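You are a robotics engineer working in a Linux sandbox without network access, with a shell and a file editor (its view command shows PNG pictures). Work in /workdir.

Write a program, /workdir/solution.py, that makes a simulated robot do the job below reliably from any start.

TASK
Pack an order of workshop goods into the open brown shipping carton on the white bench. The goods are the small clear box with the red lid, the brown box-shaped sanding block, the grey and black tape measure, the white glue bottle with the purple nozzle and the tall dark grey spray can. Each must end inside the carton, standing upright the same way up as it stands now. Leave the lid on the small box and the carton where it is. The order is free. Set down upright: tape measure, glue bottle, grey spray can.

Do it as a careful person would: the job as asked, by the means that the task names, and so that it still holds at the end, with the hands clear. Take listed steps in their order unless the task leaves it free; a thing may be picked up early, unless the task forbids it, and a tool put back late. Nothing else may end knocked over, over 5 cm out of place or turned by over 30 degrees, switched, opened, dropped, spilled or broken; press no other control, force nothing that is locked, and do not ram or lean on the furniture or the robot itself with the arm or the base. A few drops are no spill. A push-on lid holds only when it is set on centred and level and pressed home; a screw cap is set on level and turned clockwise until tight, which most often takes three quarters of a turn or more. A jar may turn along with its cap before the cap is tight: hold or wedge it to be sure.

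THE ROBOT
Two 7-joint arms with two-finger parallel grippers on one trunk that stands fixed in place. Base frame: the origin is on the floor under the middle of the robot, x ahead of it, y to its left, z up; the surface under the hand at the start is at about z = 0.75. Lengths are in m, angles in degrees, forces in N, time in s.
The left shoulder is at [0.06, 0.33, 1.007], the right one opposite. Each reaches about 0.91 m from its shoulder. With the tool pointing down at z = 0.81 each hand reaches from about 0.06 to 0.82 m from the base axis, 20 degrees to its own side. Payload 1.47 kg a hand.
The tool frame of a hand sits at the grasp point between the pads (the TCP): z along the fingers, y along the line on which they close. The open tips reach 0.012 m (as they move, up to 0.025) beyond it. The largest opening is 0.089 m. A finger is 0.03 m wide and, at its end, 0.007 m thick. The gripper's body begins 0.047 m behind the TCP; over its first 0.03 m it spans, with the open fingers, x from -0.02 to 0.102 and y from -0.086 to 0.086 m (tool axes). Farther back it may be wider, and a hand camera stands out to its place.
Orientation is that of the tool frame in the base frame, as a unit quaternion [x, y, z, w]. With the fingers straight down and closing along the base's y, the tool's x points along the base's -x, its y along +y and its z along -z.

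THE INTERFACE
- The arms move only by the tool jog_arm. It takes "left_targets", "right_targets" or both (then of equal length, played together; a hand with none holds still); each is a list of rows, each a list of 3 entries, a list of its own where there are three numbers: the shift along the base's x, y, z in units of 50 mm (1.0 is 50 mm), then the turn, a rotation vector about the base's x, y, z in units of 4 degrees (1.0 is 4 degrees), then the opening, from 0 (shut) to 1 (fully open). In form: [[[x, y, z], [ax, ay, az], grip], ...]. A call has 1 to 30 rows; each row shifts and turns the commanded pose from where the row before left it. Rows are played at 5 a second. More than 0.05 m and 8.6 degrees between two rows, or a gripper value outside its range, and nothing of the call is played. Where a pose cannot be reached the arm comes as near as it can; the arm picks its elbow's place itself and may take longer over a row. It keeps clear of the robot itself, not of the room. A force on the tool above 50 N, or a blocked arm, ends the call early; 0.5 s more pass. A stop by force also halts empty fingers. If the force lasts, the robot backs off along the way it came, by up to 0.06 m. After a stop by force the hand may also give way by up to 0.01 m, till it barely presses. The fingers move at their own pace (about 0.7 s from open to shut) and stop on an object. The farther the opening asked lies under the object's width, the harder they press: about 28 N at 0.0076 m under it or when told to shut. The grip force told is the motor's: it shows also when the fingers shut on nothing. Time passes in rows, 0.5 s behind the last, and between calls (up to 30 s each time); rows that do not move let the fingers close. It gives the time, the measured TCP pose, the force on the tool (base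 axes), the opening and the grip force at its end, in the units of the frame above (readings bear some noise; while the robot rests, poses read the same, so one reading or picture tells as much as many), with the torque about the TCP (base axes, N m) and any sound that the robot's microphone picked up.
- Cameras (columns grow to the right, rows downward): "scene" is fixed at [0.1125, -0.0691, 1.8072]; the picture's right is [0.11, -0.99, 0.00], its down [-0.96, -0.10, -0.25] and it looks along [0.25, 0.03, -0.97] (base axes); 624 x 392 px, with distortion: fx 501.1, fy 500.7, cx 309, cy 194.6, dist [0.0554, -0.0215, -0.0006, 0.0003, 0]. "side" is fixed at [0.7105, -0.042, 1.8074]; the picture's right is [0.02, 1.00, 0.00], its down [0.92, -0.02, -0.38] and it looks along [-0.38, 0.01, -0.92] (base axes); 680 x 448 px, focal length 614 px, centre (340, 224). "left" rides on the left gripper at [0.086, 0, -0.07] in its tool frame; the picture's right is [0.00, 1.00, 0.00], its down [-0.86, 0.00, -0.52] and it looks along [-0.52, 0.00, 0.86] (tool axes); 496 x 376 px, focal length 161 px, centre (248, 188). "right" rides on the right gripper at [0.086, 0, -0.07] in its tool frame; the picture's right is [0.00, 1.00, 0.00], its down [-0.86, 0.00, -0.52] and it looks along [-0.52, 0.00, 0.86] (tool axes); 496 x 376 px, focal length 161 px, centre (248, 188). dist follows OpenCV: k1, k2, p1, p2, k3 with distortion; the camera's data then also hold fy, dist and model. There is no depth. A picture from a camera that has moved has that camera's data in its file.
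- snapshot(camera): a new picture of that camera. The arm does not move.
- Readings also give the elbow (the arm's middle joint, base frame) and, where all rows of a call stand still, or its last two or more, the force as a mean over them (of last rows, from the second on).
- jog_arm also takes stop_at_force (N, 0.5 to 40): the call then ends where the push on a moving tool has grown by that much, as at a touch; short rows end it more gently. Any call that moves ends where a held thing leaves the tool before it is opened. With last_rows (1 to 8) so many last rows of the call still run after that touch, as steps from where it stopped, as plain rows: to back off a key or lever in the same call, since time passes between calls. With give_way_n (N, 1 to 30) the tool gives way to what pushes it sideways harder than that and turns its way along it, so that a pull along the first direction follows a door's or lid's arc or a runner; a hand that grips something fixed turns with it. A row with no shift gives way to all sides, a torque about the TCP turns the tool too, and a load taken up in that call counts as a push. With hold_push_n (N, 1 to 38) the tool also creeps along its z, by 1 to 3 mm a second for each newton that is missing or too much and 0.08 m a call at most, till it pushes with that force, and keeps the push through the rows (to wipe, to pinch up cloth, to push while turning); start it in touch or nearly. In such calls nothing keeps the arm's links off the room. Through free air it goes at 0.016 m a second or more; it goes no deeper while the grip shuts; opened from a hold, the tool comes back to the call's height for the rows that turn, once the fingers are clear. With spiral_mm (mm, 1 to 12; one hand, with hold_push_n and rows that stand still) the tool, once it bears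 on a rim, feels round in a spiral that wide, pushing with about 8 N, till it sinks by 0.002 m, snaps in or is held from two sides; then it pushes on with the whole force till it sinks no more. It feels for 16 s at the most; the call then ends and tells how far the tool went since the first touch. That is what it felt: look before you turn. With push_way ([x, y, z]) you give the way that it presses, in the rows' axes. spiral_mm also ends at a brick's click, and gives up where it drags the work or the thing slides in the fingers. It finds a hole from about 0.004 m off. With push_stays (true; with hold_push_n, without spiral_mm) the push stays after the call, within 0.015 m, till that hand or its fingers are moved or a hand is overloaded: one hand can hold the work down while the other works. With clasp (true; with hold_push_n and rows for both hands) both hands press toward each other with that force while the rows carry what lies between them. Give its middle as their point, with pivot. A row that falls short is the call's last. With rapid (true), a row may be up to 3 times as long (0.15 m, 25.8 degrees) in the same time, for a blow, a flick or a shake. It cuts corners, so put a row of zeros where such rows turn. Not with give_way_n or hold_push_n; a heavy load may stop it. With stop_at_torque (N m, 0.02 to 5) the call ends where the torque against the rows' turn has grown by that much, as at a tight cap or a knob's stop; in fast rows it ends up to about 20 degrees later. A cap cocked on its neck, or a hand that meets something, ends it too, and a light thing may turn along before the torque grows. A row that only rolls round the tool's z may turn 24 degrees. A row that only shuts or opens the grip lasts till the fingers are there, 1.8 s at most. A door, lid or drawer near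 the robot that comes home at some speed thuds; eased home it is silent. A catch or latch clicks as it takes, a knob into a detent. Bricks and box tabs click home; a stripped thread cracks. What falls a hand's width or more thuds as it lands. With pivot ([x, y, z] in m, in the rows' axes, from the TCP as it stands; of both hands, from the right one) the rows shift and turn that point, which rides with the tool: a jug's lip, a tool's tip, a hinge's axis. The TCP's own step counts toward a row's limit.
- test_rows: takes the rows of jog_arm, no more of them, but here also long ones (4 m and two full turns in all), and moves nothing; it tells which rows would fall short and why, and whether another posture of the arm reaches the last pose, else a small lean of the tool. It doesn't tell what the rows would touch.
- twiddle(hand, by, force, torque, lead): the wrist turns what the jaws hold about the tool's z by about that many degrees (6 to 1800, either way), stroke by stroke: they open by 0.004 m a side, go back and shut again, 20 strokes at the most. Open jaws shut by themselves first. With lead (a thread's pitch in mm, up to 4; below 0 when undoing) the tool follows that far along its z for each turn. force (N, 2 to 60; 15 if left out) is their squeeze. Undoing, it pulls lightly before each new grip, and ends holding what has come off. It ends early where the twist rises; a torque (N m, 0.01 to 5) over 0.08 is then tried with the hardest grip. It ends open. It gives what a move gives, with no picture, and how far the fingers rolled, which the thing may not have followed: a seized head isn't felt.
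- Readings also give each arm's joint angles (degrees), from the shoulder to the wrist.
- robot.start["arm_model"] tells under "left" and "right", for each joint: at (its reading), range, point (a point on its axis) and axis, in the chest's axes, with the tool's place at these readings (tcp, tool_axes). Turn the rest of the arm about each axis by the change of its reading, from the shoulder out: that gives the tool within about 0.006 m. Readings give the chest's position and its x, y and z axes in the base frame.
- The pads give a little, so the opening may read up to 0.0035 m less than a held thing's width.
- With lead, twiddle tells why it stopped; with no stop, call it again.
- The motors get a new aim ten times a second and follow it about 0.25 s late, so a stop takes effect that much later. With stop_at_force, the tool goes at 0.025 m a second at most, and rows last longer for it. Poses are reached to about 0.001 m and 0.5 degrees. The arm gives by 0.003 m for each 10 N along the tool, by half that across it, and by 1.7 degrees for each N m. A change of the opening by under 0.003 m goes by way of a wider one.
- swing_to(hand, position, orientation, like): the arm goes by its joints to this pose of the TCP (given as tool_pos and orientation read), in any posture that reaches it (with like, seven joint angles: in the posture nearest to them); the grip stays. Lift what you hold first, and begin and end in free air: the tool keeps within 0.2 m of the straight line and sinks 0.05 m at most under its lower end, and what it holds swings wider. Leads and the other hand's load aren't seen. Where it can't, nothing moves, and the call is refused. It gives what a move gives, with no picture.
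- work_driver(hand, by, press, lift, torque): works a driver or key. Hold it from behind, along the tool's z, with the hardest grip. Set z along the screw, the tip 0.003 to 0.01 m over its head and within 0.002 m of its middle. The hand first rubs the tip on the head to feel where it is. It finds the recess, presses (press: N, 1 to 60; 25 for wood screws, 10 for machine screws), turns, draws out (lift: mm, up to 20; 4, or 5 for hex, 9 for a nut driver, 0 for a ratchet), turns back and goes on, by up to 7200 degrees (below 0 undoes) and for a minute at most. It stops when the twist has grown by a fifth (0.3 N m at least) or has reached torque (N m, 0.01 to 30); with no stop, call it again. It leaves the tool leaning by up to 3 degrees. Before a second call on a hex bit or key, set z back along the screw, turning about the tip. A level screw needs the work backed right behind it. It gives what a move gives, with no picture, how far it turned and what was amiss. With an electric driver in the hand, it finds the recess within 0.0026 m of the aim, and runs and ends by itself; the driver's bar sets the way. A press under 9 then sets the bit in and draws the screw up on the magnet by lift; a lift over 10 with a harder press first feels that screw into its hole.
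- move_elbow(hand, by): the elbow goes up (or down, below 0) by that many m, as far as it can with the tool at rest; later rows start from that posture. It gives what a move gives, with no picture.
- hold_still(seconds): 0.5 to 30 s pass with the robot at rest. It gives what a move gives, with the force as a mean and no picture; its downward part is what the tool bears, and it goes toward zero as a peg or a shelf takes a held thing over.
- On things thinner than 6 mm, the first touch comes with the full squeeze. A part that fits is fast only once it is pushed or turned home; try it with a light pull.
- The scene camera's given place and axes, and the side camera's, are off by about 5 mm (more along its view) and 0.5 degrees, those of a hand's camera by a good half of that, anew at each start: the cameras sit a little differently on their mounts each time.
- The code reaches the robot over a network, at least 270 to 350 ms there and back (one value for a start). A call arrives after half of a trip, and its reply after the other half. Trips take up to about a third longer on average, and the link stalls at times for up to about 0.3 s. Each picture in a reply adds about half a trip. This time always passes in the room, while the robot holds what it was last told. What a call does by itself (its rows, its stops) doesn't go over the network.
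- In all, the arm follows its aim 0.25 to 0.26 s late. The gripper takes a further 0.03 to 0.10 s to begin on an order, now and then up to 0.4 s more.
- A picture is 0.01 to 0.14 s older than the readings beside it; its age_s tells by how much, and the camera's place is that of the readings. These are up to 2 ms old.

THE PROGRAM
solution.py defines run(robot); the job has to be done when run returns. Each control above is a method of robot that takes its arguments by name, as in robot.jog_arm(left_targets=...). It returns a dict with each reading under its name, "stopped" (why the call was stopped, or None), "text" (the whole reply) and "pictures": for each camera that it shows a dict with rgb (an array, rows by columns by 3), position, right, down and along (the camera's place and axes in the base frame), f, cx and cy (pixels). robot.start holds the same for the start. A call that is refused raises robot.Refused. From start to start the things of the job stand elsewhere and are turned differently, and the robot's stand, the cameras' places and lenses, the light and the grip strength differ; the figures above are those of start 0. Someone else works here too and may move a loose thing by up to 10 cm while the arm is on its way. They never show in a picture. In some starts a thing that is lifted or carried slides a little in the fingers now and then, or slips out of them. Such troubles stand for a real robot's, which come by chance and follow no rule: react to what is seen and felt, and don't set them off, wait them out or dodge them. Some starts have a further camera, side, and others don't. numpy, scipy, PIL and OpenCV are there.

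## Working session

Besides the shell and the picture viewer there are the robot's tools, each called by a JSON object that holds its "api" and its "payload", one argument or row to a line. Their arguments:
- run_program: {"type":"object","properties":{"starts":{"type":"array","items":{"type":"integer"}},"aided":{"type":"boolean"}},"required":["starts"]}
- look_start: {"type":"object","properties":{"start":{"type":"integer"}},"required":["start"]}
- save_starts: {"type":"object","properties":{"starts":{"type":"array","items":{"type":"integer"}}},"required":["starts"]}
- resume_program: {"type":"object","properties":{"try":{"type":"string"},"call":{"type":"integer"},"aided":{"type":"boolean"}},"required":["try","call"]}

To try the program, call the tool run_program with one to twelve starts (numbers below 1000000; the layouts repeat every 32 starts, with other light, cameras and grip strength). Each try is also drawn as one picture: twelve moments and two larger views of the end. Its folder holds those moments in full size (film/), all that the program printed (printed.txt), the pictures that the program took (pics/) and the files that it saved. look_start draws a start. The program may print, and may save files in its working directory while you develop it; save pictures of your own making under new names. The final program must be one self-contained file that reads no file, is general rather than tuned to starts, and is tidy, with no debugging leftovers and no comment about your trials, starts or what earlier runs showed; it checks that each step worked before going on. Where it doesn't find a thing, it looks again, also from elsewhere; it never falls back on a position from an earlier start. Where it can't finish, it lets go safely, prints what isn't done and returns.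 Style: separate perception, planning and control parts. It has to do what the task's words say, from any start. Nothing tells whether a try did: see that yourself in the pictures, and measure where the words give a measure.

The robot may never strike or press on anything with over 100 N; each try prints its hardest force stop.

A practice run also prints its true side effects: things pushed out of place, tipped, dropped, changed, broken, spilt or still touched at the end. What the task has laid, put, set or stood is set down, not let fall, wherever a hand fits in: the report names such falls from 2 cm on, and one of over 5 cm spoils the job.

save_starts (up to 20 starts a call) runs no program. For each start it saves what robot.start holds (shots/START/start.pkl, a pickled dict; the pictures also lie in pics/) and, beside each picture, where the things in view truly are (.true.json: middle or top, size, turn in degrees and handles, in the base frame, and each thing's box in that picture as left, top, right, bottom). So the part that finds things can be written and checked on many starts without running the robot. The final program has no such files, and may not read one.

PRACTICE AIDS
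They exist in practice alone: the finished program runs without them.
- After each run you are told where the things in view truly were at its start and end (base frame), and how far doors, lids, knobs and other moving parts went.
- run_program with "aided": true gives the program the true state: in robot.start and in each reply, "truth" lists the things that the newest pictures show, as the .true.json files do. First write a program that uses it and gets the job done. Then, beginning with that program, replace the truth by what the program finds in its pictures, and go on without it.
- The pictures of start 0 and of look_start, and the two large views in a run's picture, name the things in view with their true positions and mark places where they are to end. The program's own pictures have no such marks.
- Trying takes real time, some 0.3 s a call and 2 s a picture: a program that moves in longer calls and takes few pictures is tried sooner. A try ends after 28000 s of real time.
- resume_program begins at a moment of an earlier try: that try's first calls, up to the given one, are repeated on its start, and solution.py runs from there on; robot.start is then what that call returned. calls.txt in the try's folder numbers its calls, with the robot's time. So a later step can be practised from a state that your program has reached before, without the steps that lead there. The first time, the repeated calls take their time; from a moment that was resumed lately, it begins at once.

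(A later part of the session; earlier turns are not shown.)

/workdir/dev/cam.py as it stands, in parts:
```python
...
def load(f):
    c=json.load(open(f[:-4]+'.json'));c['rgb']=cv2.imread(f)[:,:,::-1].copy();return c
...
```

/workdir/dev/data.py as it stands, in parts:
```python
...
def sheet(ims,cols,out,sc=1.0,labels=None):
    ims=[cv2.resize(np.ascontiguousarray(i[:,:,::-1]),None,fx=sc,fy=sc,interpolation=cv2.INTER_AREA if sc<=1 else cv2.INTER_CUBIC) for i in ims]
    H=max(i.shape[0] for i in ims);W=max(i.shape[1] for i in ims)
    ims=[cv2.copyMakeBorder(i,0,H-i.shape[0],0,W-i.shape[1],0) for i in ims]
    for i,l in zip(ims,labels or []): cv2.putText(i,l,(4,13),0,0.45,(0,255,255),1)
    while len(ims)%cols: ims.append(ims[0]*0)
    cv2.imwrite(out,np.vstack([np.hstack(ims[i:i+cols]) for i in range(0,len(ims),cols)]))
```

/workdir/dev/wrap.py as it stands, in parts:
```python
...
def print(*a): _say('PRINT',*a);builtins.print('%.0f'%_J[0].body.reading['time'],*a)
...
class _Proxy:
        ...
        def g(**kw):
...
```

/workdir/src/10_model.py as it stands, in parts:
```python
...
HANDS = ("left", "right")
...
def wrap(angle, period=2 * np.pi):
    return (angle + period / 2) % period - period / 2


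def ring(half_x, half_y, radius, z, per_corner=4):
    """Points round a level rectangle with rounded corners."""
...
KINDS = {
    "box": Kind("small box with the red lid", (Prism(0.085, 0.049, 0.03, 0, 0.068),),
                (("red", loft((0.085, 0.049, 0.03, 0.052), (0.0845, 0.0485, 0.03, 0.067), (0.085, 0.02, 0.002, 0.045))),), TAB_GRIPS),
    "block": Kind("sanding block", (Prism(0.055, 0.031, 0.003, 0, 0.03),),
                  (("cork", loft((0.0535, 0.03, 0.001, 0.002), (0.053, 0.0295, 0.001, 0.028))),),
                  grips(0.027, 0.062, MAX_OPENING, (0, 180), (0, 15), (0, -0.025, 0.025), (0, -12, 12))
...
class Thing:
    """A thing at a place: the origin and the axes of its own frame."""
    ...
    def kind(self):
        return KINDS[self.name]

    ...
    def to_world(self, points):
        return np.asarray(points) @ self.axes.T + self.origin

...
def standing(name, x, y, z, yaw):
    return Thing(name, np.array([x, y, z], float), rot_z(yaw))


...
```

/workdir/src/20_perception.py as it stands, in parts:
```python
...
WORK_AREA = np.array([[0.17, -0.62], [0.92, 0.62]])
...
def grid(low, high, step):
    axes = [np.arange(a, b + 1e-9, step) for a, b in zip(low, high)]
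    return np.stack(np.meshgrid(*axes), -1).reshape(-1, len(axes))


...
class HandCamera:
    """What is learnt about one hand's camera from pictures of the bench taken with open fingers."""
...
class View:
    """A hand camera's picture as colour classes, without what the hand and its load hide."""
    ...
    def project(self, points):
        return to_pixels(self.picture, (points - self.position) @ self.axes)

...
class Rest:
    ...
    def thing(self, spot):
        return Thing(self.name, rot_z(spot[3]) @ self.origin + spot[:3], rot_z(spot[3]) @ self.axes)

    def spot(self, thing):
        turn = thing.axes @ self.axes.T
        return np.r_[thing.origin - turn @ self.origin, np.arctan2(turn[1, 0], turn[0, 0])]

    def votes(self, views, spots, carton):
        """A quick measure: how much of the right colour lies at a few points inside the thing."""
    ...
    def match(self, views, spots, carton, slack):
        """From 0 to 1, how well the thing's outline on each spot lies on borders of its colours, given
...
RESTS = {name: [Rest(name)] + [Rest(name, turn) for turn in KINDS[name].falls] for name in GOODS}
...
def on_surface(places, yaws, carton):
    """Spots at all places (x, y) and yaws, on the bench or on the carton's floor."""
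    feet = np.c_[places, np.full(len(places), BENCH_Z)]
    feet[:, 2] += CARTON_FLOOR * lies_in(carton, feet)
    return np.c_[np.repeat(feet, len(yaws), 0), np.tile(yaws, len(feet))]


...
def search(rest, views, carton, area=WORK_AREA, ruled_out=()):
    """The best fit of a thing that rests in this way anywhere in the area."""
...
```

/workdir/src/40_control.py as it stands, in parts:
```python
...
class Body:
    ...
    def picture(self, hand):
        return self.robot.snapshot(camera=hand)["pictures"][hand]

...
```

```bash
cd /workdir; head -75 runs/014_start9/log.txt | cut -c1-210; grep -n "box" runs/014_start9/log.txt | tail -12 | cut -c1-220
```

```text
0     jog l unfold<run [0.382 0.09  1.15 ] [180.   0.] w 0.0889 F [0.5, 0.4, -0.7] 
2     swi l swing<straighten [0.299 0.6   1.15 ] [0. 0.] w 0.0889 F [0.2, -0.2, 0.3] 
4     jog r unfold<run [ 0.404 -0.225  1.15 ] [180.   0.] w 0.0888 F [-0.6, 0.8, -0.1] 
6     swi r swing<straighten [ 0.3  -0.6   1.15] [0. 0.] w 0.0888 F [0.0, 0.5, 0.6] 
10     jog l travel<look_over [0.364 0.305 1.14 ] [-5. 20.] w 0.0889 F [-1.0, -0.3, -0.1] 
12   pic 0 left look_over<survey<run
12     jog l travel<look_over [0.548 0.076 1.139] [-27.  20.] w 0.0889 F [-0.5, -0.6, 1.1] 
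16   pic 1 left look_over<survey<run
16     jog l travel<park [0.302 0.602 1.15 ] [-0.  0.] w 0.0889 F [1.3, -0.2, -0.3] 
21     jog r travel<look_over [ 0.363 -0.305  1.14 ] [ 5. 20.] w 0.0888 F [0.4, -0.4, -0.3] 
23   pic 2 right look_over<survey<run
23     jog r travel<look_over [ 0.55  -0.076  1.142] [27. 20.] w 0.0888 F [0.5, 0.3, 0.0] 
27   pic 3 right look_over<survey<run
27   find_carton carton(0.644,-0.144,1)[e -1,-2,1] cpu 1.2
27     jog r travel<look_over [ 0.665 -0.13   1.139] [18. 20.] w 0.0888 F [-0.3, -0.1, -0.3] 
31   pic 4 right look_over<look_into_carton<survey
31     jog r travel<look_over [ 0.515 -0.193  1.139] [17. 20.] w 0.0888 F [0.6, -0.3, -0.5] 
33   pic 5 right look_over<look_into_carton<survey
33   track_carton True carton(0.645,-0.144,1)[e 0,-2,1] cpu 0.2
33   find box(0.345,-0.289,91)[e -5,1,1] q0.68 c4.4 cpu 1.2
33   find block(0.342,-0.122,39)[e -1,-1,-1] q0.69 c4.0 cpu 1.2
33   find tape not found cpu 2.7
33   find glue(0.432,0.222,98)[e -1,-1,1] q0.47 c4.7 cpu 5.5
33   find can(0.419,0.326,0)[e -3,2,0] q0.65 c3.1 cpu 3.6
33     jog r travel<park [ 0.298 -0.599  1.152] [-0. -0.] w 0.0888 F [0.2, 0.3, 0.1] 
52     jog l travel<look_over [0.315 0.115 1.142] [-40.  20.] w 0.0889 F [-0.1, 0.1, -0.7] 
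56   pic 6 left look_over<survey<run
56     jog l travel<look_over [0.564 0.304 1.14 ] [-3. 20.] w 0.0889 F [0.1, 0.0, 0.8] 
59   pic 7 left look_over<survey<run
59     jog l travel<look_over [0.398 0.475 1.139] [24. 20.] w 0.0889 F [-0.4, -0.9, -1.1] 
62   pic 8 left look_over<survey<run
62     jog l travel<park [0.298 0.601 1.151] [-0. -0.] w 0.0889 F [-0.3, 0.6, -0.1] 
65     jog r travel<look_over [ 0.317 -0.116  1.141] [40. 20.] w 0.0888 F [0.9, 0.3, -0.9] 
69   pic 9 right look_over<survey<run
69     jog r travel<look_over [ 0.564 -0.304  1.138] [ 3. 20.] w 0.0888 F [-1.1, -0.3, 0.5] 
72   pic 10 right look_over<survey<run
72     jog r travel<look_over [ 0.397 -0.479  1.141] [-23.  20.] w 0.0888 F [0.4, 0.0, 0.2] 
75   pic 11 right look_over<survey<run
75     jog r travel<look_over [ 0.667 -0.131  1.141] [18. 20.] w 0.0888 F [0.4, -0.3, 0.3] 
79   pic 12 right look_over<look_into_carton<survey
79     jog r travel<look_over [ 0.516 -0.19   1.141] [17. 21.] w 0.0888 F [0.1, -0.3, 0.8] 
82   pic 13 right look_over<look_into_carton<survey
82   track_carton True carton(0.645,-0.144,0)[e -0,-2,0] cpu 0.1
82   find tape not found cpu 3.0
82     jog r travel<park [ 0.3   -0.601  1.15 ] [-0. -0.] w 0.0888 F [-0.2, 0.7, -0.4] 
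89     jog l travel<look_over [0.285 0.306 1.138] [-6. 20.] w 0.0889 F [-0.2, -0.5, -0.4] 
92   pic 14 left look_over<survey<run
92     jog l travel<look_over [0.429 0.172 1.141] [-23.  20.] w 0.0889 F [-0.2, 0.2, 0.0] 
95   pic 15 left look_over<survey<run
95     jog l travel<look_over [0.646 0.121 1.139] [-20.  20.] w 0.0889 F [0.8, 0.2, -0.1] 
98   pic 16 left look_over<survey<run
98     jog l travel<park [0.3   0.599 1.149] [-0.  0.] w 0.0889 F [0.7, -0.3, -0.3] 
103     jog r travel<look_over [ 0.285 -0.306  1.14 ] [ 6. 20.] w 0.0888 F [-0.5, -0.3, -0.7] 
105   pic 17 right look_over<survey<run
105     jog r travel<look_over [ 0.428 -0.172  1.14 ] [23. 20.] w 0.0888 F [-0.7, 0.4, 0.5] 
108   pic 18 right look_over<survey<run
108     jog r travel<look_over [ 0.646 -0.119  1.14 ] [20. 20.] w 0.0888 F [-0.5, -1.3, 0.3] 
111   pic 19 right look_over<survey<run
111     jog r travel<look_over [ 0.666 -0.131  1.14 ] [18. 20.] w 0.0888 F [0.8, -0.1, 0.2] 
114   pic 20 right look_over<look_into_carton<survey
114     jog r travel<look_over [ 0.514 -0.19   1.14 ] [17. 20.] w 0.0888 F [-0.1, -0.2, 0.4] 
116   pic 21 right look_over<look_into_carton<survey
116   track_carton True carton(0.645,-0.144,1)[e -0,-2,1] cpu 0.1
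116   find tape(0.318,0.045,-164)[e -4,-1,2] q0.55 c5.4 cpu 3.2
116   next_transfer right box(0.345,-0.289,91)[e -5,1,1] room 25 lean 0 pose [ 0.344 -0.201  0.81   1.581  0.   ] -> right box(0.582,-0.100,-14)[e 232,190,76] room 11 lean 0 pose [ 0.672 -0.123  0.816  6.033  0
116     jog r travel<close_on [ 0.345 -0.202  1.065] [90.  0.] w 0.0888 F [-0.6, -0.5, -0.2] 
128   pic 22 right close_on<transfer<pack
128   refit box(0.350,-0.289,90)[e 0,1,-0] q0.66 c1.0 cpu 0.0
128   nearby box(0.350,-0.289,90)[e 0,1,-0] q0.66 c1.0 cpu 0.1
128     jog r reach_down<close_on [ 0.352 -0.202  0.884] [90.  0.] w 0.0888 F [-0.3, 0.4, 0.7] 
137   pic 23 right close_on<transfer<pack
137   refit box(0.350,-0.288,90)[e -0,2,0] q0.76 c1.0 cpu 0.0
137   nearby box(0.350,-0.288,90)[e -0,2,0] q0.76 c1.0 cpu 0.1
137   refit box(0.350,-0.288,90)[e -0,2,0] q0.76 c2.0 cpu 0.0
137     jog r reach_down<close_on [ 0.349 -0.199  0.811] [90.  0.] w 0.0888 F [0.3, 0.0, -0.5] 
493:733   refit box(0.350,-0.289,90)[e -0,1,0] q0.66 c1.0 cpu 0.0
494:733   nearby box(0.350,-0.289,90)[e -0,1,0] q0.66 c1.0 cpu 0.1
497:742   refit box(0.349,-0.288,90)[e -1,2,0] q0.78 c1.0 cpu 0.0
498:742   nearby box(0.349,-0.288,90)[e -1,2,0] q0.78 c1.0 cpu 0.1
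499:742   refit box(0.349,-0.288,90)[e -1,2,0] q0.76 c2.0 cpu 0.0
502:747   refit box(0.350,-0.285,91)[e -0,5,1] q0.40 c0.9 cpu 0.0
503:747   nearby box(0.354,-0.243,175)[e 4,47,85] q0.49 c0.4 cpu 0.1
504:747   has_moved False box(0.349,-0.288,90)[e -1,2,0] q0.38 c0.8 cpu 0.1
515:779   refit box(0.579,-0.102,-15)[e -1,0,-1] q0.57 c1.0 cpu 0.0
636:998   refit box(0.578,-0.098,-12)[e -2,4,2] q0.58 c2.0 cpu 0.0
637:998   nearby box(0.578,-0.098,-12)[e -2,4,2] q0.58 c2.0 cpu 0.2
648:1004 END carton(0.644,-0.144,1)[e -1,-2,1] box(0.582,-0.100,-14)[e 2,2,-0] block(0.722,-0.184,136)[e 1,-0,-0] glue(0.629,-0.214,46)[e 1,3,5] can(0.723,-0.078,-14)[e -1,-1,0] tape(0.560,-0.194,46)[e -0,1,-0]
```

View /workdir/runs/014_start9/film.png

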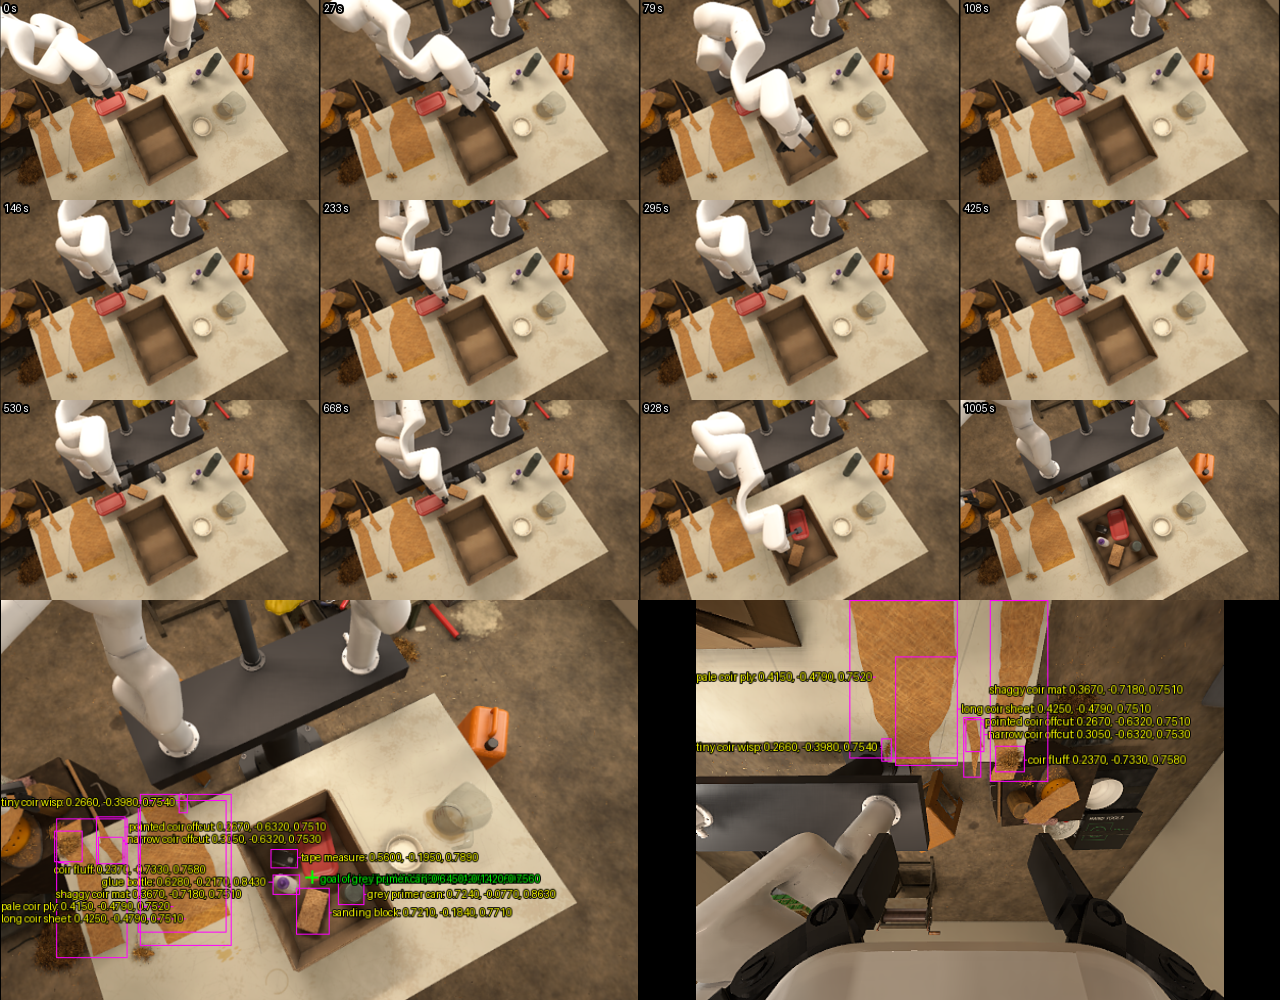

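```bash
cd /workdir && grep -v "jog\|pic" runs/014_start11/log.txt | head -60 | cut -c1-230; echo; grep -n "has_moved" -B2 runs/014_start9/log.txt | head -12 | cut -c1-200
```

```text
2     swi l swing<straighten [0.3  0.6  1.15] [0. 0.] w 0.089 F [0.0, -0.1, -0.7] 
6     swi r swing<straighten [ 0.3  -0.6   1.15] [-0.  0.] w 0.0889 F [0.1, -1.2, -0.3] 
27   find_carton carton(0.694,-0.228,175)[e -0,-1,-1] cpu 1.3
34   track_carton True carton(0.695,-0.228,175)[e 1,-1,-1] cpu 0.2
34   find box(0.347,-0.387,90)[e -3,3,0] q0.67 c4.3 cpu 1.1
34   find block(0.330,-0.203,-0)[e -0,1,1] q0.68 c5.4 cpu 1.1
34   find tape not found cpu 2.7
34   find glue(0.553,0.039,48)[e 2,-0,-0] q0.54 c4.2 cpu 5.7
34   find can(0.428,0.044,0)[e 2,0,0] q0.64 c3.7 cpu 3.4
81   track_carton True carton(0.694,-0.229,175)[e 0,-2,-1] cpu 0.2
81   find tape not found cpu 2.8
116   track_carton True carton(0.694,-0.229,175)[e 0,-2,-1] cpu 0.2
116   find tape(0.350,-0.110,166)[e 1,0,-1] q0.64 c6.2 cpu 3.1
116   next_transfer right block(0.330,-0.203,-0)[e -0,1,1] room 8 lean 0 pose [ 0.33  -0.203  0.777  3.135  0.   ] -> right block(0.620,-0.202,145)[e 290,2,-34] room 18 lean 0 pose [ 0.62  -0.202  0.783  5.675  0.   ] cpu 8.5
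134   refit block(0.330,-0.203,-1)[e -0,1,-0] q0.72 c1.0 cpu 0.0
134   nearby block(0.330,-0.203,-1)[e -0,1,-0] q0.72 c1.0 cpu 0.1
143   refit block(0.330,-0.203,-2)[e 0,1,-1] q0.72 c1.0 cpu 0.0
143   nearby block(0.330,-0.203,-2)[e 0,1,-1] q0.72 c1.0 cpu 0.1
143   refit block(0.330,-0.203,-2)[e 0,1,-1] q0.78 c2.0 cpu 0.0
148   refit block(0.332,-0.203,-2)[e 2,1,-1] q0.72 c1.0 cpu 0.0
148   nearby block(0.332,-0.203,-2)[e 2,1,-1] q0.72 c1.0 cpu 0.1
148   has_moved False block(0.330,-0.203,-2)[e 0,1,-1] q0.70 c1.0 cpu 0.1
165   track_carton True carton(0.694,-0.229,175)[e 0,-2,-1] cpu 0.0
184   refit block(0.622,-0.202,144)[e 1,-0,-1] q0.65 c1.0 cpu 0.0
184   next_transfer right tape(0.350,-0.110,166)[e 1,0,-1] room 25 lean 30 pose [ 0.35  -0.11   0.798  2.905  0.524] -> right tape(0.759,-0.283,-50)[e 410,-173,-37] room 24 lean 30 pose [ 0.759 -0.283  0.804  5.414  0.524] cpu 5.9
198   refit tape(0.350,-0.110,166)[e 1,-0,-1] q0.73 c1.0 cpu 0.0
198   nearby tape(0.350,-0.110,166)[e 1,-0,-1] q0.73 c1.0 cpu 0.2
207   refit tape(0.350,-0.110,166)[e 1,-0,-1] q0.77 c1.0 cpu 0.0
207   nearby tape(0.350,-0.110,166)[e 1,-0,-1] q0.77 c1.0 cpu 0.2
207   refit tape(0.350,-0.110,166)[e 1,-0,-1] q0.80 c2.0 cpu 0.0
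212   refit tape(0.349,-0.109,166)[e 0,1,-1] q0.80 c1.0 cpu 0.0
212   nearby tape(0.349,-0.109,166)[e 0,1,-1] q0.80 c1.0 cpu 0.1
212   has_moved False tape(0.350,-0.110,166)[e 1,-0,-1] q0.78 c1.0 cpu 0.1
229   track_carton True carton(0.694,-0.229,175)[e 0,-2,-1] cpu 0.0
249   refit tape(0.757,-0.282,-58)[e -2,2,-8] q0.57 c1.0 cpu 0.0
249   next_transfer right box(0.347,-0.387,90)[e -3,3,0] room 25 lean 0 pose [ 0.346 -0.299  0.81   1.576  0.   ] -> right box(0.753,-0.279,160)[e 403,111,70] room 10 lean 0 pose [ 0.665 -0.247  0.816  9.079  0.   ] cpu 2.1
257   refit box(0.351,-0.390,89)[e 1,-0,-1] q0.68 c1.0 cpu 0.0
257   nearby box(0.351,-0.390,89)[e 1,-0,-1] q0.68 c1.0 cpu 0.1
266   refit box(0.351,-0.388,90)[e 1,2,-0] q0.77 c1.0 cpu 0.0
266   nearby box(0.351,-0.388,90)[e 1,2,-0] q0.77 c1.0 cpu 0.1
266   refit box(0.351,-0.389,89)[e 1,1,-1] q0.76 c2.0 cpu 0.0
271   refit box(0.351,-0.386,88)[e 1,4,-2] q0.43 c0.8 cpu 0.0
271   nearby box(0.351,-0.386,88)[e 1,4,-2] q0.43 c0.8 cpu 0.1
271   has_moved False box(0.351,-0.389,89)[e 1,1,-1] q0.41 c0.8 cpu 0.1
281   track_carton True carton(0.694,-0.229,175)[e 0,-2,-1] cpu 0.0
297   track_carton True carton(0.694,-0.229,175)[e 0,-2,-1] cpu 0.0
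314   track_carton True carton(0.694,-0.229,175)[e 0,-2,-1] cpu 0.1
330   track_carton True carton(0.694,-0.229,175)[e 0,-2,-1] cpu 0.0
368   refit box(0.353,-0.395,88)[e 1,1,-2] q0.67 c1.0 cpu 0.0
368   next_transfer right box(0.351,-0.389,89)[e -1,7,-1] room 25 lean 0 pose [ 0.351 -0.301  0.81  -1.581  0.   ] -> right box(0.753,-0.279,160)[e 401,117,70] room 10 lean 0 pose [ 0.665 -0.247  0.816  5.937  0.   ] cpu 2.4
377   refit box(0.352,-0.395,90)[e -0,1,-0] q0.66 c1.0 cpu 0.0
377   nearby box(0.352,-0.395,90)[e -0,1,-0] q0.66 c1.0 cpu 0.1
386   refit box(0.352,-0.395,90)[e -0,1,-0] q0.79 c0.7 cpu 0.0
386   nearby box(0.352,-0.395,90)[e -0,1,-0] q0.79 c0.7 cpu 0.1
386   refit box(0.352,-0.395,90)[e -0,1,-0] q0.78 c1.7 cpu 0.0
391   refit box(0.353,-0.396,93)[e 1,-0,3] q0.59 c0.5 cpu 0.0
391   nearby box(0.353,-0.396,93)[e 1,-0,3] q0.59 c0.5 cpu 0.1
391   has_moved False box(0.352,-0.395,90)[e -0,1,-0] q0.62 c0.5 cpu 0.1
402   track_carton False carton(0.694,-0.229,175)[e 0,-2,-1] cpu 0.0
418   track_carton False carton(0.694,-0.229,175)[e 0,-2,-1] cpu 0.0

77-142   refit box(0.350,-0.285,90)[e -0,5,0] q0.41 c0.9 cpu 0.0
78-142   nearby box(0.349,-0.242,0)[e -1,48,-90] q0.52 c0.4 cpu 0.1
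79:142   has_moved True box(0.350,-0.288,90)[e -0,2,0] q0.37 c0.9 cpu 0.1
--
94-166   refit box(0.350,-0.285,91)[e -0,5,1] q0.39 c0.8 cpu 0.0
95-166   nearby box(0.350,-0.242,1)[e 0,48,-89] q0.53 c0.5 cpu 0.1
96:166   has_moved True box(0.350,-0.288,90)[e -0,2,0] q0.37 c0.8 cpu 0.1
--
111-190   refit box(0.350,-0.285,90)[e -0,5,0] q0.39 c0.9 cpu 0.0
112-190   nearby box(0.353,-0.242,175)[e 3,48,85] q0.53 c0.4 cpu 0.1
113:190   has_moved True box(0.350,-0.288,90)[e -0,2,0] q0.37 c0.9 cpu 0.1
--
```

View /workdir/runs/014_start11/film.png

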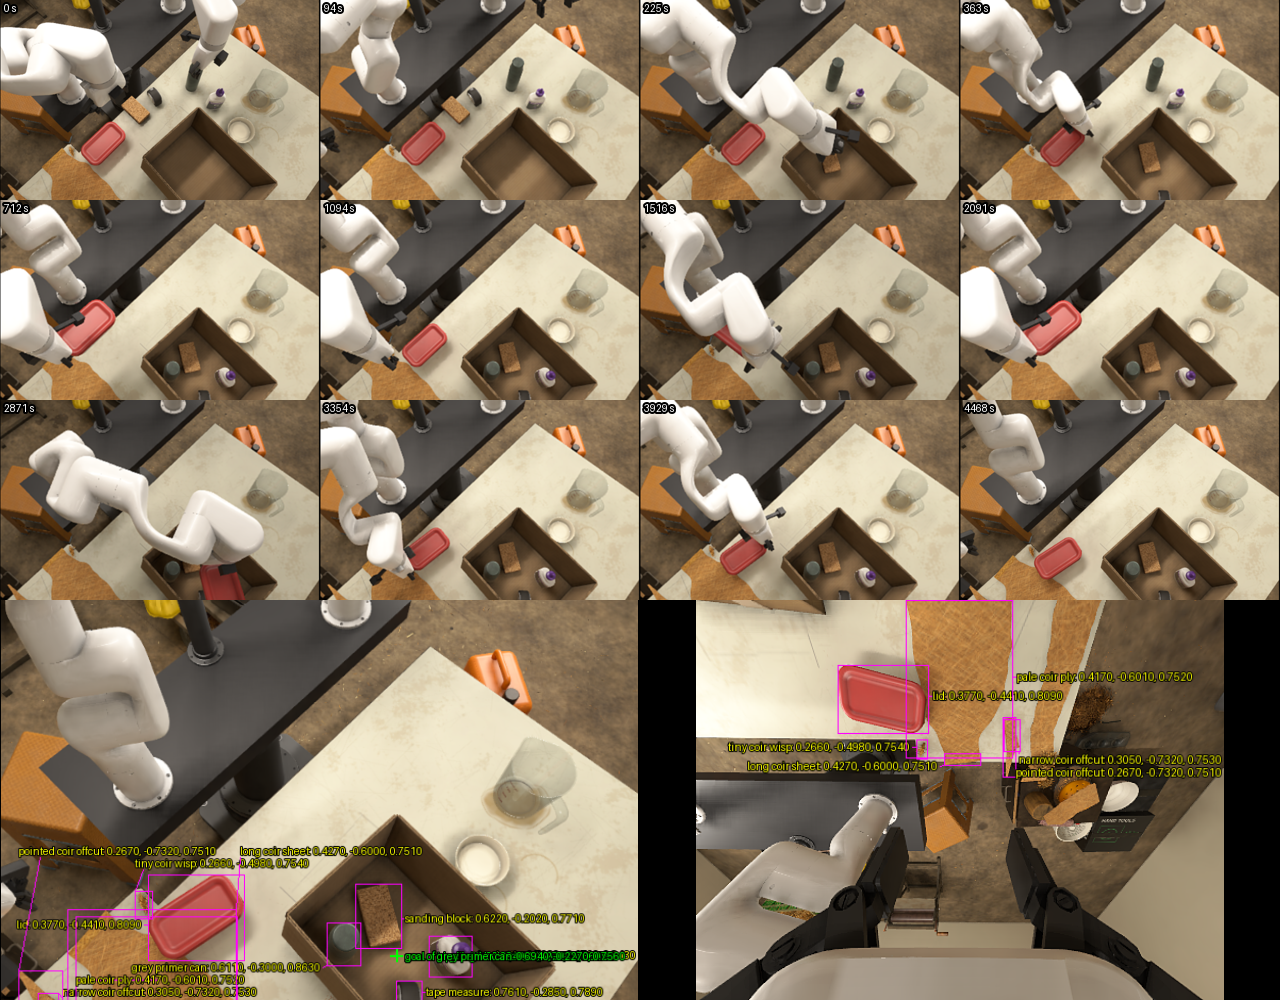

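```bash
cd /workdir && awk '$1>=108 && $1<=150' runs/014_start5/log.txt | cut -c1-200; echo; awk '$1>=170 && $1<=330' runs/014_start17/log.txt | grep -v " pic " | cut -c1-220; grep -h " find " runs/014_start{0,5,17,28}/log.txt | cut -c1-100
```

```text
116   pic 12 right close_on<transfer<pack
116   refit block(0.344,-0.120,10)[e 1,-1,0] q0.78 c1.0 cpu 0.0
116   nearby block(0.344,-0.120,10)[e 1,-1,0] q0.78 c1.0 cpu 0.1
116   refit block(0.344,-0.120,10)[e 1,-1,0] q0.77 c2.0 cpu 0.0
116     jog r reach_down<close_on [ 0.342 -0.119  0.792] [-158.   -0.] w 0.0886 F [-0.8, -0.8, 0.7] stopped in row 10 (right hand): the force on the tool changed by as mu
121     jog r back_up<close_on [ 0.344 -0.119  1.033] [-158.   -0.] w 0.0886 F [0.3, 0.2, -0.3] 
124 PRINT Looking again: the hand was stopped on its way to the sanding block.
124   next_transfer right block(0.344,-0.120,10)[e -29,57,-2] room 23 lean 0 pose [ 0.344 -0.12   0.777  0.386  0.   ] -> right block(0.763,-0.234,171)[e 390,-57,-21] room 10 lean 0 pose [ 0.763 -0.23
124     jog r travel<close_on [ 0.345 -0.119  1.031] [22. -0.] w 0.0886 F [-0.6, -0.2, -0.1] 
132   pic 13 right close_on<transfer<pack
132   refit block(0.352,-0.111,11)[e -21,66,-1] q0.04 c1.0 cpu 0.0
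132   nearby block(0.374,-0.175,13)[e 1,2,1] q0.69 c1.0 cpu 0.1
132 PRINT Looking again: the sanding block is at another place now.
132   next_transfer right block(0.374,-0.175,13)[e 1,2,1] room 25 lean 0 pose [ 0.374 -0.175  0.777 -2.922  0.   ] -> right block(0.763,-0.234,-9)[e 390,-57,-21] room 10 lean 0 pose [ 0.763 -0.234  0.
132     jog r travel<close_on [ 0.375 -0.174  1.032] [-167.   -0.] w 0.0886 F [-0.7, -0.3, -0.6] 
141   pic 14 right close_on<transfer<pack
141   refit block(0.374,-0.177,12)[e 1,0,0] q0.72 c1.0 cpu 0.0
141   nearby block(0.374,-0.177,12)[e 1,0,0] q0.72 c1.0 cpu 0.1
141     jog r reach_down<close_on [ 0.374 -0.178  0.854] [-168.    0.] w 0.0886 F [0.1, 0.3, 1.4] 
150   pic 15 right close_on<transfer<pack
150   refit block(0.374,-0.177,12)[e 1,0,0] q0.75 c1.0 cpu 0.0
150   nearby block(0.374,-0.177,12)[e 1,0,0] q0.75 c1.0 cpu 0.1
150   refit block(0.374,-0.177,12)[e 1,0,-0] q0.79 c2.0 cpu 0.0
150     jog r reach_down<close_on [ 0.374 -0.175  0.777] [-168.   -0.] w 0.0886 F [-0.5, 0.2, 0.2] 

171   refit tape(0.372,-0.068,146)[e -1,1,1] q0.74 c1.0 cpu 0.0
171   nearby tape(0.372,-0.068,146)[e -1,1,1] q0.74 c1.0 cpu 0.2
171   refit tape(0.372,-0.068,147)[e -1,1,2] q0.77 c2.0 cpu 0.0
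171     jog r reach_down<close_on [ 0.371 -0.067  0.798] [147.  30.] w 0.0599 F [-0.5, 0.8, 0.5] 
176   refit tape(0.372,-0.067,146)[e -1,2,1] q0.76 c1.0 cpu 0.0
176   nearby tape(0.372,-0.067,146)[e -1,2,1] q0.76 c1.0 cpu 0.1
176   has_moved False tape(0.372,-0.068,147)[e -1,1,2] q0.79 c1.0 cpu 0.1
176     jog r set_opening<close_on [ 0.371 -0.067  0.798] [147.  30.] w 0.0321 F [-0.7, 0.0, 2.2] 
178     jog r transfer<pack [ 0.373 -0.068  1.053] [147.  30.] w 0.0 F [0.3, 0.2, 0.5] 
182 PRINT Looking again: the tape measure slipped out of the fingers.
182     jog r travel<look_over [ 0.373 -0.009  1.14 ] [46. 20.] w 0.0889 F [-1.0, 0.2, 0.5] 
186     jog r travel<look_over [ 0.36  -0.193  1.14 ] [25. 20.] w 0.0889 F [0.1, 0.2, 0.1] 
189     jog r travel<look_over [ 0.584 -0.239  1.14 ] [10. 20.] w 0.0889 F [0.7, 0.0, 1.0] 
192     jog r travel<look_over [ 0.743 -0.232  1.139] [ 8. 20.] w 0.0889 F [0.7, -0.5, -0.2] 
195   track_carton True carton(0.718,-0.228,158)[e -1,0,0] cpu 0.1
195   refit box(0.783,-0.215,-9)[e -2,-2,-1] q0.65 c3.4 cpu 0.0
195   nearby box(0.783,-0.215,-9)[e -2,-2,-1] q0.65 c3.4 cpu 0.4
195   refit block(0.627,-0.217,158)[e 2,-3,-0] q0.53 c2.2 cpu 0.0
195   nearby block(0.627,-0.217,158)[e 2,-3,-0] q0.53 c2.2 cpu 0.4
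195   find tape(0.341,-0.042,147)[e -0,1,4] q0.58 c2.1 cpu 1.5
195   refit glue(0.466,0.357,129)[e -0,0,7] q0.28 c2.0 cpu 0.1
195   nearby glue(0.466,0.357,129)[e -0,0,7] q0.28 c2.0 cpu 2.2
195   refit can(0.455,0.114,0)[e 0,1,0] q0.71 c2.7 cpu 0.1
195   nearby can(0.455,0.114,0)[e 0,1,0] q0.71 c2.7 cpu 1.1
195   next_transfer right tape(0.341,-0.042,147)[e -0,1,4] room 25 lean 30 pose [ 0.341 -0.042  0.798  2.571  0.524] -> right tape(0.645,-0.134,113)[e 304,-91,-30] room 10 lean 30 pose [ 0.645 -0.134  0.804  8.26   0.524
195     jog r travel<close_on [ 0.342 -0.042  1.056] [147.  30.] w 0.0595 F [0.0, 0.4, 0.7] 
208   refit tape(0.341,-0.043,143)[e -0,-0,-0] q0.72 c1.0 cpu 0.0
208   nearby tape(0.341,-0.043,143)[e -0,-0,-0] q0.72 c1.0 cpu 0.2
208   refit glue(0.464,0.355,133)[e -2,-2,11] q0.34 c0.6 cpu 0.0
208   nearby glue(0.464,0.355,133)[e -2,-2,11] q0.34 c0.6 cpu 0.3
208     jog r reach_down<close_on [ 0.341 -0.043  0.874] [142.  30.] w 0.0595 F [-0.8, -0.7, -0.3] 
218   refit tape(0.340,-0.042,143)[e -1,1,-0] q0.76 c1.0 cpu 0.0
218   nearby tape(0.340,-0.042,143)[e -1,1,-0] q0.76 c1.0 cpu 0.2
218   refit tape(0.340,-0.042,143)[e -1,1,0] q0.79 c2.0 cpu 0.0
218     jog r reach_down<close_on [ 0.34  -0.044  0.797] [143.  30.] w 0.0595 F [0.7, 0.2, 0.5] 
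223   refit tape(0.340,-0.041,144)[e -1,2,1] q0.76 c1.0 cpu 0.0
223   nearby tape(0.340,-0.041,144)[e -1,2,1] q0.76 c1.0 cpu 0.1
223   has_moved False tape(0.340,-0.042,143)[e -1,1,0] q0.77 c1.0 cpu 0.1
223     jog r set_opening<close_on [ 0.34  -0.044  0.798] [143.  30.] w 0.0322 F [-1.0, -0.6, 0.0] 
225     jog r transfer<pack [ 0.342 -0.041  1.051] [143.  30.] w 0.0322 F [1.0, -0.2, -3.3] 
229     jog r travel<set_down [ 0.645 -0.134  1.053] [113.  30.] w 0.0322 F [-0.9, -0.1, -2.2] 
232   track_carton True carton(0.718,-0.228,158)[e -1,0,0] cpu 0.0
232     jog r lower<set_down [ 0.645 -0.134  0.826] [113.  30.] w 0.0322 F [-0.1, -0.9, -2.7] 
243     jog r lower<set_down [ 0.644 -0.135  0.817] [113.  30.] w 0.0322 F [0.5, 0.0, -3.1] stopped in row 9 (right hand): the force on the tool changed by as muc
246     jog r set_opening<transfer [ 0.644 -0.135  0.817] [113.  30.] w 0.0515 F [-1.0, -0.5, -0.6] 
247     jog r back_up<transfer [ 0.646 -0.133  1.053] [113.  30.] w 0.0515 F [1.1, 0.3, -0.6] 
250   refit tape(0.645,-0.134,102)[e 2,-3,-11] q0.53 c1.0 cpu 0.0
250   next_transfer right glue(0.468,0.355,132)[e 2,-2,10] room 25 lean 30 pose [0.468 0.355 0.905 1.262 0.524] -> right glue(0.793,-0.307,8)[e 327,-664,66] room 20 lean 30 pose [ 0.793 -0.307  0.911  5.381  0.524] cpu 1
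250     jog r travel<close_on [0.431 0.298 1.159] [73. 30.] w 0.0635 F [-0.3, -0.6, -0.6] 
256   refit glue(0.466,0.359,122)[e 0,2,0] q0.57 c0.8 cpu 0.0
256   nearby glue(0.466,0.359,122)[e 0,2,0] q0.57 c0.8 cpu 0.6
256     jog r reach_down<close_on [0.465 0.358 0.983] [62. 30.] w 0.0635 F [-0.4, 0.2, -0.3] 
266   refit glue(0.465,0.358,117)[e -1,1,-5] q0.59 c0.8 cpu 0.0
266   nearby glue(0.465,0.358,117)[e -1,1,-5] q0.59 c0.8 cpu 0.6
266   refit glue(0.465,0.359,120)[e -1,2,-2] q0.62 c1.6 cpu 0.1
266     jog r reach_down<close_on [0.466 0.359 0.903] [60. 30.] w 0.0635 F [0.1, 0.6, -0.4] 
272   refit glue(0.465,0.358,117)[e -1,1,-5] q0.65 c0.7 cpu 0.0
272   nearby glue(0.465,0.358,117)[e -1,1,-5] q0.65 c0.7 cpu 0.3
272   has_moved False glue(0.465,0.359,120)[e -1,2,-2] q0.69 c0.7 cpu 0.4
272     jog r set_opening<close_on [0.466 0.359 0.904] [60. 30.] w 0.0292 F [0.0, 1.0, -0.1] 
274     jog r transfer<pack [0.463 0.353 1.034] [60. 30.] w 0.0 F [0.5, 0.3, 2.2] stopped in row 7 (right hand): the held thing left the tool; the comma
277     jog r back_up<check_hold [0.429 0.3   1.153] [60. 29.] w 0.0 F [0.1, -0.4, -0.8] 
279 PRINT Looking again: the glue bottle slipped out of the fingers.
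279     jog r travel<look_over [0.401 0.274 1.139] [60. 20.] w 0.0886 F [0.1, 0.1, 1.1] 
281     jog r travel<look_over [0.469 0.207 1.142] [53. 20.] w 0.0886 F [0.4, -0.5, 0.2] 
284     jog r travel<look_over [ 0.582 -0.238  1.141] [10. 20.] w 0.0886 F [-0.4, 0.4, 0.1] 
288     jog r travel<look_over [ 0.742 -0.237  1.136] [ 8. 20.] w 0.0886 F [0.7, 0.0, 0.0] 
290   track_carton True carton(0.718,-0.228,158)[e -1,0,-0] cpu 0.1
290   refit box(0.786,-0.211,-9)[e 1,2,-1] q0.60 c2.0 cpu 0.0
290   nearby box(0.786,-0.211,-9)[e 1,2,-1] q0.60 c2.0 cpu 0.4
290   refit block(0.629,-0.218,159)[e 4,-4,1] q0.55 c2.0 cpu 0.0
290   nearby block(0.629,-0.218,159)[e 4,-4,1] q0.55 c2.0 cpu 0.4
290   refit tape(0.640,-0.128,110)[e -3,3,-3] q0.54 c2.0 cpu 0.0
290   nearby tape(0.640,-0.128,110)[e -3,3,-3] q0.54 c2.0 cpu 0.7
290   find glue(0.466,0.358,132)[e -0,1,9] q0.43 c2.4 cpu 4.0
290   refit can(0.454,0.114,0)[e -1,1,0] q0.74 c2.5 cpu 0.1
290   nearby can(0.454,0.114,0)[e -1,1,0] q0.74 c2.5 cpu 1.1
290   next_transfer right glue(0.466,0.358,132)[e -0,1,9] room 25 lean 30 pose [0.466 0.358 0.905 1.249 0.524] -> right glue(0.793,-0.308,8)[e 327,-665,65] room 20 lean 30 pose [ 0.793 -0.308  0.911  5.373  0.524] cpu 1.
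290     jog r travel<close_on [0.429 0.299 1.164] [72. 30.] w 0.0636 F [0.3, 0.1, -0.3] 
303   refit glue(0.466,0.359,124)[e -0,2,1] q0.56 c0.8 cpu 0.0
303   nearby glue(0.466,0.359,124)[e -0,2,1] q0.56 c0.8 cpu 0.6
303     jog r reach_down<close_on [0.467 0.359 0.978] [64. 30.] w 0.0636 F [0.3, -0.2, -0.5] 
314   refit glue(0.465,0.358,119)[e -1,1,-4] q0.61 c0.8 cpu 0.0
314   nearby glue(0.465,0.358,119)[e -1,1,-4] q0.61 c0.8 cpu 0.6
314   refit glue(0.465,0.358,120)[e -1,1,-3] q0.63 c1.6 cpu 0.1
314     jog r reach_down<close_on [0.466 0.358 0.905] [60. 30.] w 0.0636 F [-0.2, 0.5, 1.0] 
319   refit glue(0.465,0.358,117)[e -1,1,-6] q0.64 c0.7 cpu 0.0
319   nearby glue(0.465,0.358,117)[e -1,1,-6] q0.64 c0.7 cpu 0.3
319   has_moved False glue(0.465,0.358,120)[e -1,1,-3] q0.68 c0.7 cpu 0.3
319     jog r set_opening<close_on [0.466 0.358 0.906] [60. 30.] w 0.0293 F [0.6, 0.5, 0.5] 
322     jog r transfer<pack [0.431 0.301 1.161] [60. 30.] w 0.0293 F [-0.7, 0.3, -3.2] 
325     jog r travel<set_down [ 0.73  -0.318  1.161] [-52.  30.] w 0.0293 F [0.2, 0.2, -2.8] 
32   find box(0.345,-0.341,90)[e -5,-1,-0] q0.75 c3.6 cpu 1.1
32   find block(0.354,-0.143,-42)[e 1,-3,0] q0.77 c3.3 cpu 1.1
32   find tape not found cpu 2.7
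32   find glue(0.409,0.126,78)[e -0,-2,-12] q0.49 c4.6 cpu 5.8
32   find can(0.369,0.273,0)[e -2,-1,0] q0.74 c3.7 cpu 3.3
78   find tape(0.484,0.074,-172)[e 0,-1,2] q0.60 c5.0 cpu 2.9
35   find box(0.349,-0.337,90)[e -1,3,0] q0.68 c4.3 cpu 0.9
35   find block(0.342,-0.118,9)[e -1,1,-1] q0.67 c4.9 cpu 0.9
35   find tape(0.350,-0.003,112)[e -0,2,3] q0.51 c4.0 cpu 2.2
35   find glue(0.495,0.134,65)[e -0,1,-1] q0.51 c4.7 cpu 5.3
35   find can(0.410,0.228,0)[e 0,2,0] q0.66 c4.1 cpu 3.5
34   find box(0.350,-0.340,90)[e -0,0,0] q0.63 c5.0 cpu 1.2
34   find block(0.410,-0.182,106)[e 1,-1,-0] q0.69 c4.8 cpu 1.2
34   find tape(0.375,-0.071,142)[e 2,-2,-3] q0.52 c4.1 cpu 2.4
34   find glue(0.468,0.355,132)[e 2,-2,10] q0.41 c2.7 cpu 5.6
34   find can(0.456,0.111,0)[e 1,-2,0] q0.78 c4.2 cpu 3.4
195   find tape(0.341,-0.042,147)[e -0,1,4] q0.58 c2.1 cpu 1.5
290   find glue(0.466,0.358,132)[e -0,1,9] q0.43 c2.4 cpu 4.0
34   find box(0.350,-0.338,90)[e -0,2,-0] q0.68 c5.3 cpu 0.9
34   find block(0.484,-0.197,85)[e 0,0,-0] q0.68 c5.1 cpu 0.9
34   find tape(0.351,-0.071,-2)[e -1,0,2] q0.58 c4.3 cpu 2.1
34   find glue(0.383,0.194,98)[e -2,2,-2] q0.45 c4.8 cpu 5.4
34   find can(0.516,0.042,0)[e -0,0,0] q0.73 c4.2 cpu 3.4
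354   find block(0.705,-0.284,66)[e -1,8,3] q0.33 c2.0 cpu 0.3
```

```bash
cd /workdir && cat > dev/lib2.py <<'EOF'
import time,sys,pickle,glob
for f in('src/10_model','src/20_perception','src/30_plan','dev/data'): exec(open(f'/workdir/{f}.py').read())
np.set_printoptions(precision=3,suppress=True,linewidth=200)
NM={'peg box':'box','sanding block':'block','tape measure':'tape','glue bottle':'glue','grey primer can':'can','carton':'carton'}
def tru(tr): return {NM[t['name']]:t for t in tr or [] if t['name'] in NM}
class Run:
    def __init__(s,d,limit=120):
        d=glob.glob('/workdir/runs/'+d)[0];s.name=d.split('/')[-1];D=pickle.load(open(d+'/log2.pkl','rb'));s.L=D['log'][:limit];s.start=D['start'];T=tru(s.start.get('truth'))
        for e in s.L:
            T=dict(T);T.update(tru(e['truth']));e['T']=T
        s.C={}
        for h in HANDS:
            I=[i for i,e in enumerate(s.L) if e['cam']==h and e['tag'].startswith('look_over')][:2]
            if I: s.C[h]=HandCamera([s.pic(i) for i in I])
    def pic(s,i): p=dict(s.L[i]['pic']);p['rgb']=cv2.imdecode(p['rgb'],1);return p
    def view(s,i):
        e=s.L[i];return View(s.pic(i),s.C[e['cam']],e['reading'][e['cam']+'_width'],Thing(*e['held']) if e['held'] else None)
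    def things(s,i): return {n:Thing(n,*v) for n,v in s.L[i]['things'].items()}
    def true(s,i,n):
        t=s.L[i]['T'][n];c=t.get('centre',t.get('top'))
        return standing(n,c[0],c[1],0.75 if n=='carton' else c[2]-KINDS[n].height/2+(0.004 if n=='box' else 0),np.radians(t['yaw']))
    def err(s,i,th):
        t=s.L[i]['T'][th.name];c=np.array(t.get('centre',t.get('top')))
        return '(%.0f,%.0f,%.0f°)'%(*((th.middle-c)[:2]*1000),0 if th.name=='can' else np.degrees(wrap(th.yaw-np.radians(t['yaw']),np.pi)))
def draw(v,things,col=(0,255,0),im=None):
    if im is None: im=v.picture['rgb'].copy();im[v.clear<.5]//=2
    for t in things:
        P=[t.to_world(c) for _,c in t.kind.parts] or [t.to_world(ring(.1645,.1245,0,.22))]
        for p in P: cv2.polylines(im,[cv2.convexHull((v.project(p)[0]*8).round().astype(np.int32))],True,col,1,cv2.LINE_AA,3)
    return im
EOF
cat > tmp/t1.py <<'EOF'
exec(open('/workdir/dev/lib2.py').read())
ims=[]
for d in ('014_start0','014_start9','014_start11'):
    R=Run(d,10);V=[R.view(i) for i in range(6)];c=R.true(5,'carton');t=R.true(5,'tape');r=RESTS['tape'][0];sp=r.spot(t)[None];sp[0,2]=.75
    print(d,'true votes',r.votes(V,sp,c),'match',r.match(V,sp,c,.009),r.match(V,sp,c,.003),[r.match([v],sp,c,.003)[0].round(2)[0] for v in V])
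    spots=on_surface(grid(*WORK_AREA,.012),np.arange(0,np.pi,np.pi/8),c);vo=r.votes(V,spots,c);print(' rank',(vo>r.votes(V,sp,c)[0]).sum(),spots[np.argsort(-vo)[[0,100,500,1000]]])
    s=search(r,V,c);print(s.thing.middle,s.quality)
    ims+=[draw(v,[s.thing])[:330] for v in V[:4]]
sheet(ims,4,'tmp/g.png',.8)
EOF
python3 tmp/t1.py
```

```text
014_start0 true votes [0.798] match (array([0.842]), array([3.95])) (array([0.568]), array([3.95])) [np.float64(0.5), np.float64(0.6), np.float64(0.36), np.float64(0.44), np.float64(0.49), np.float64(0.0)]
 rank 1362 [[ 0.17  -0.188  0.75   2.749]
 [ 0.17   0.196  0.75   0.393]
 [ 0.218 -0.236  0.75   1.963]
 [ 0.182  0.304  0.75   0.785]]
[ 0.179 -0.001  0.783] 0.3108872966769754
014_start9 true votes [0.741] match (array([0.78]), array([3.853])) (array([0.473]), array([4.036])) [np.float64(0.44), np.float64(0.46), np.float64(0.4), np.float64(0.31), np.float64(0.0), np.float64(0.38)]
 rank 1436 [[ 0.182  0.22   0.75   1.571]
 [ 0.182  0.184  0.75   2.749]
 [ 0.182 -0.236  0.75   1.963]
 [ 0.218 -0.14   0.75   1.963]]
[0.178 0.001 0.784] 0.3353591080639855
014_start11 true votes [0.774] match (array([0.773]), array([4.636])) (array([0.561]), array([4.715])) [np.float64(0.6), np.float64(0.5), np.float64(0.46), np.float64(0.54), np.float64(0.38), np.float64(0.3)]
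 rank 1035 [[ 0.17   0.196  0.75   2.356]
 [ 0.194  0.22   0.75   1.963]
 [ 0.17   0.088  0.75   1.571]
 [ 0.194 -0.116  0.75   1.963]]
[0.182 0.014 0.784] 0.29356185942383317
```

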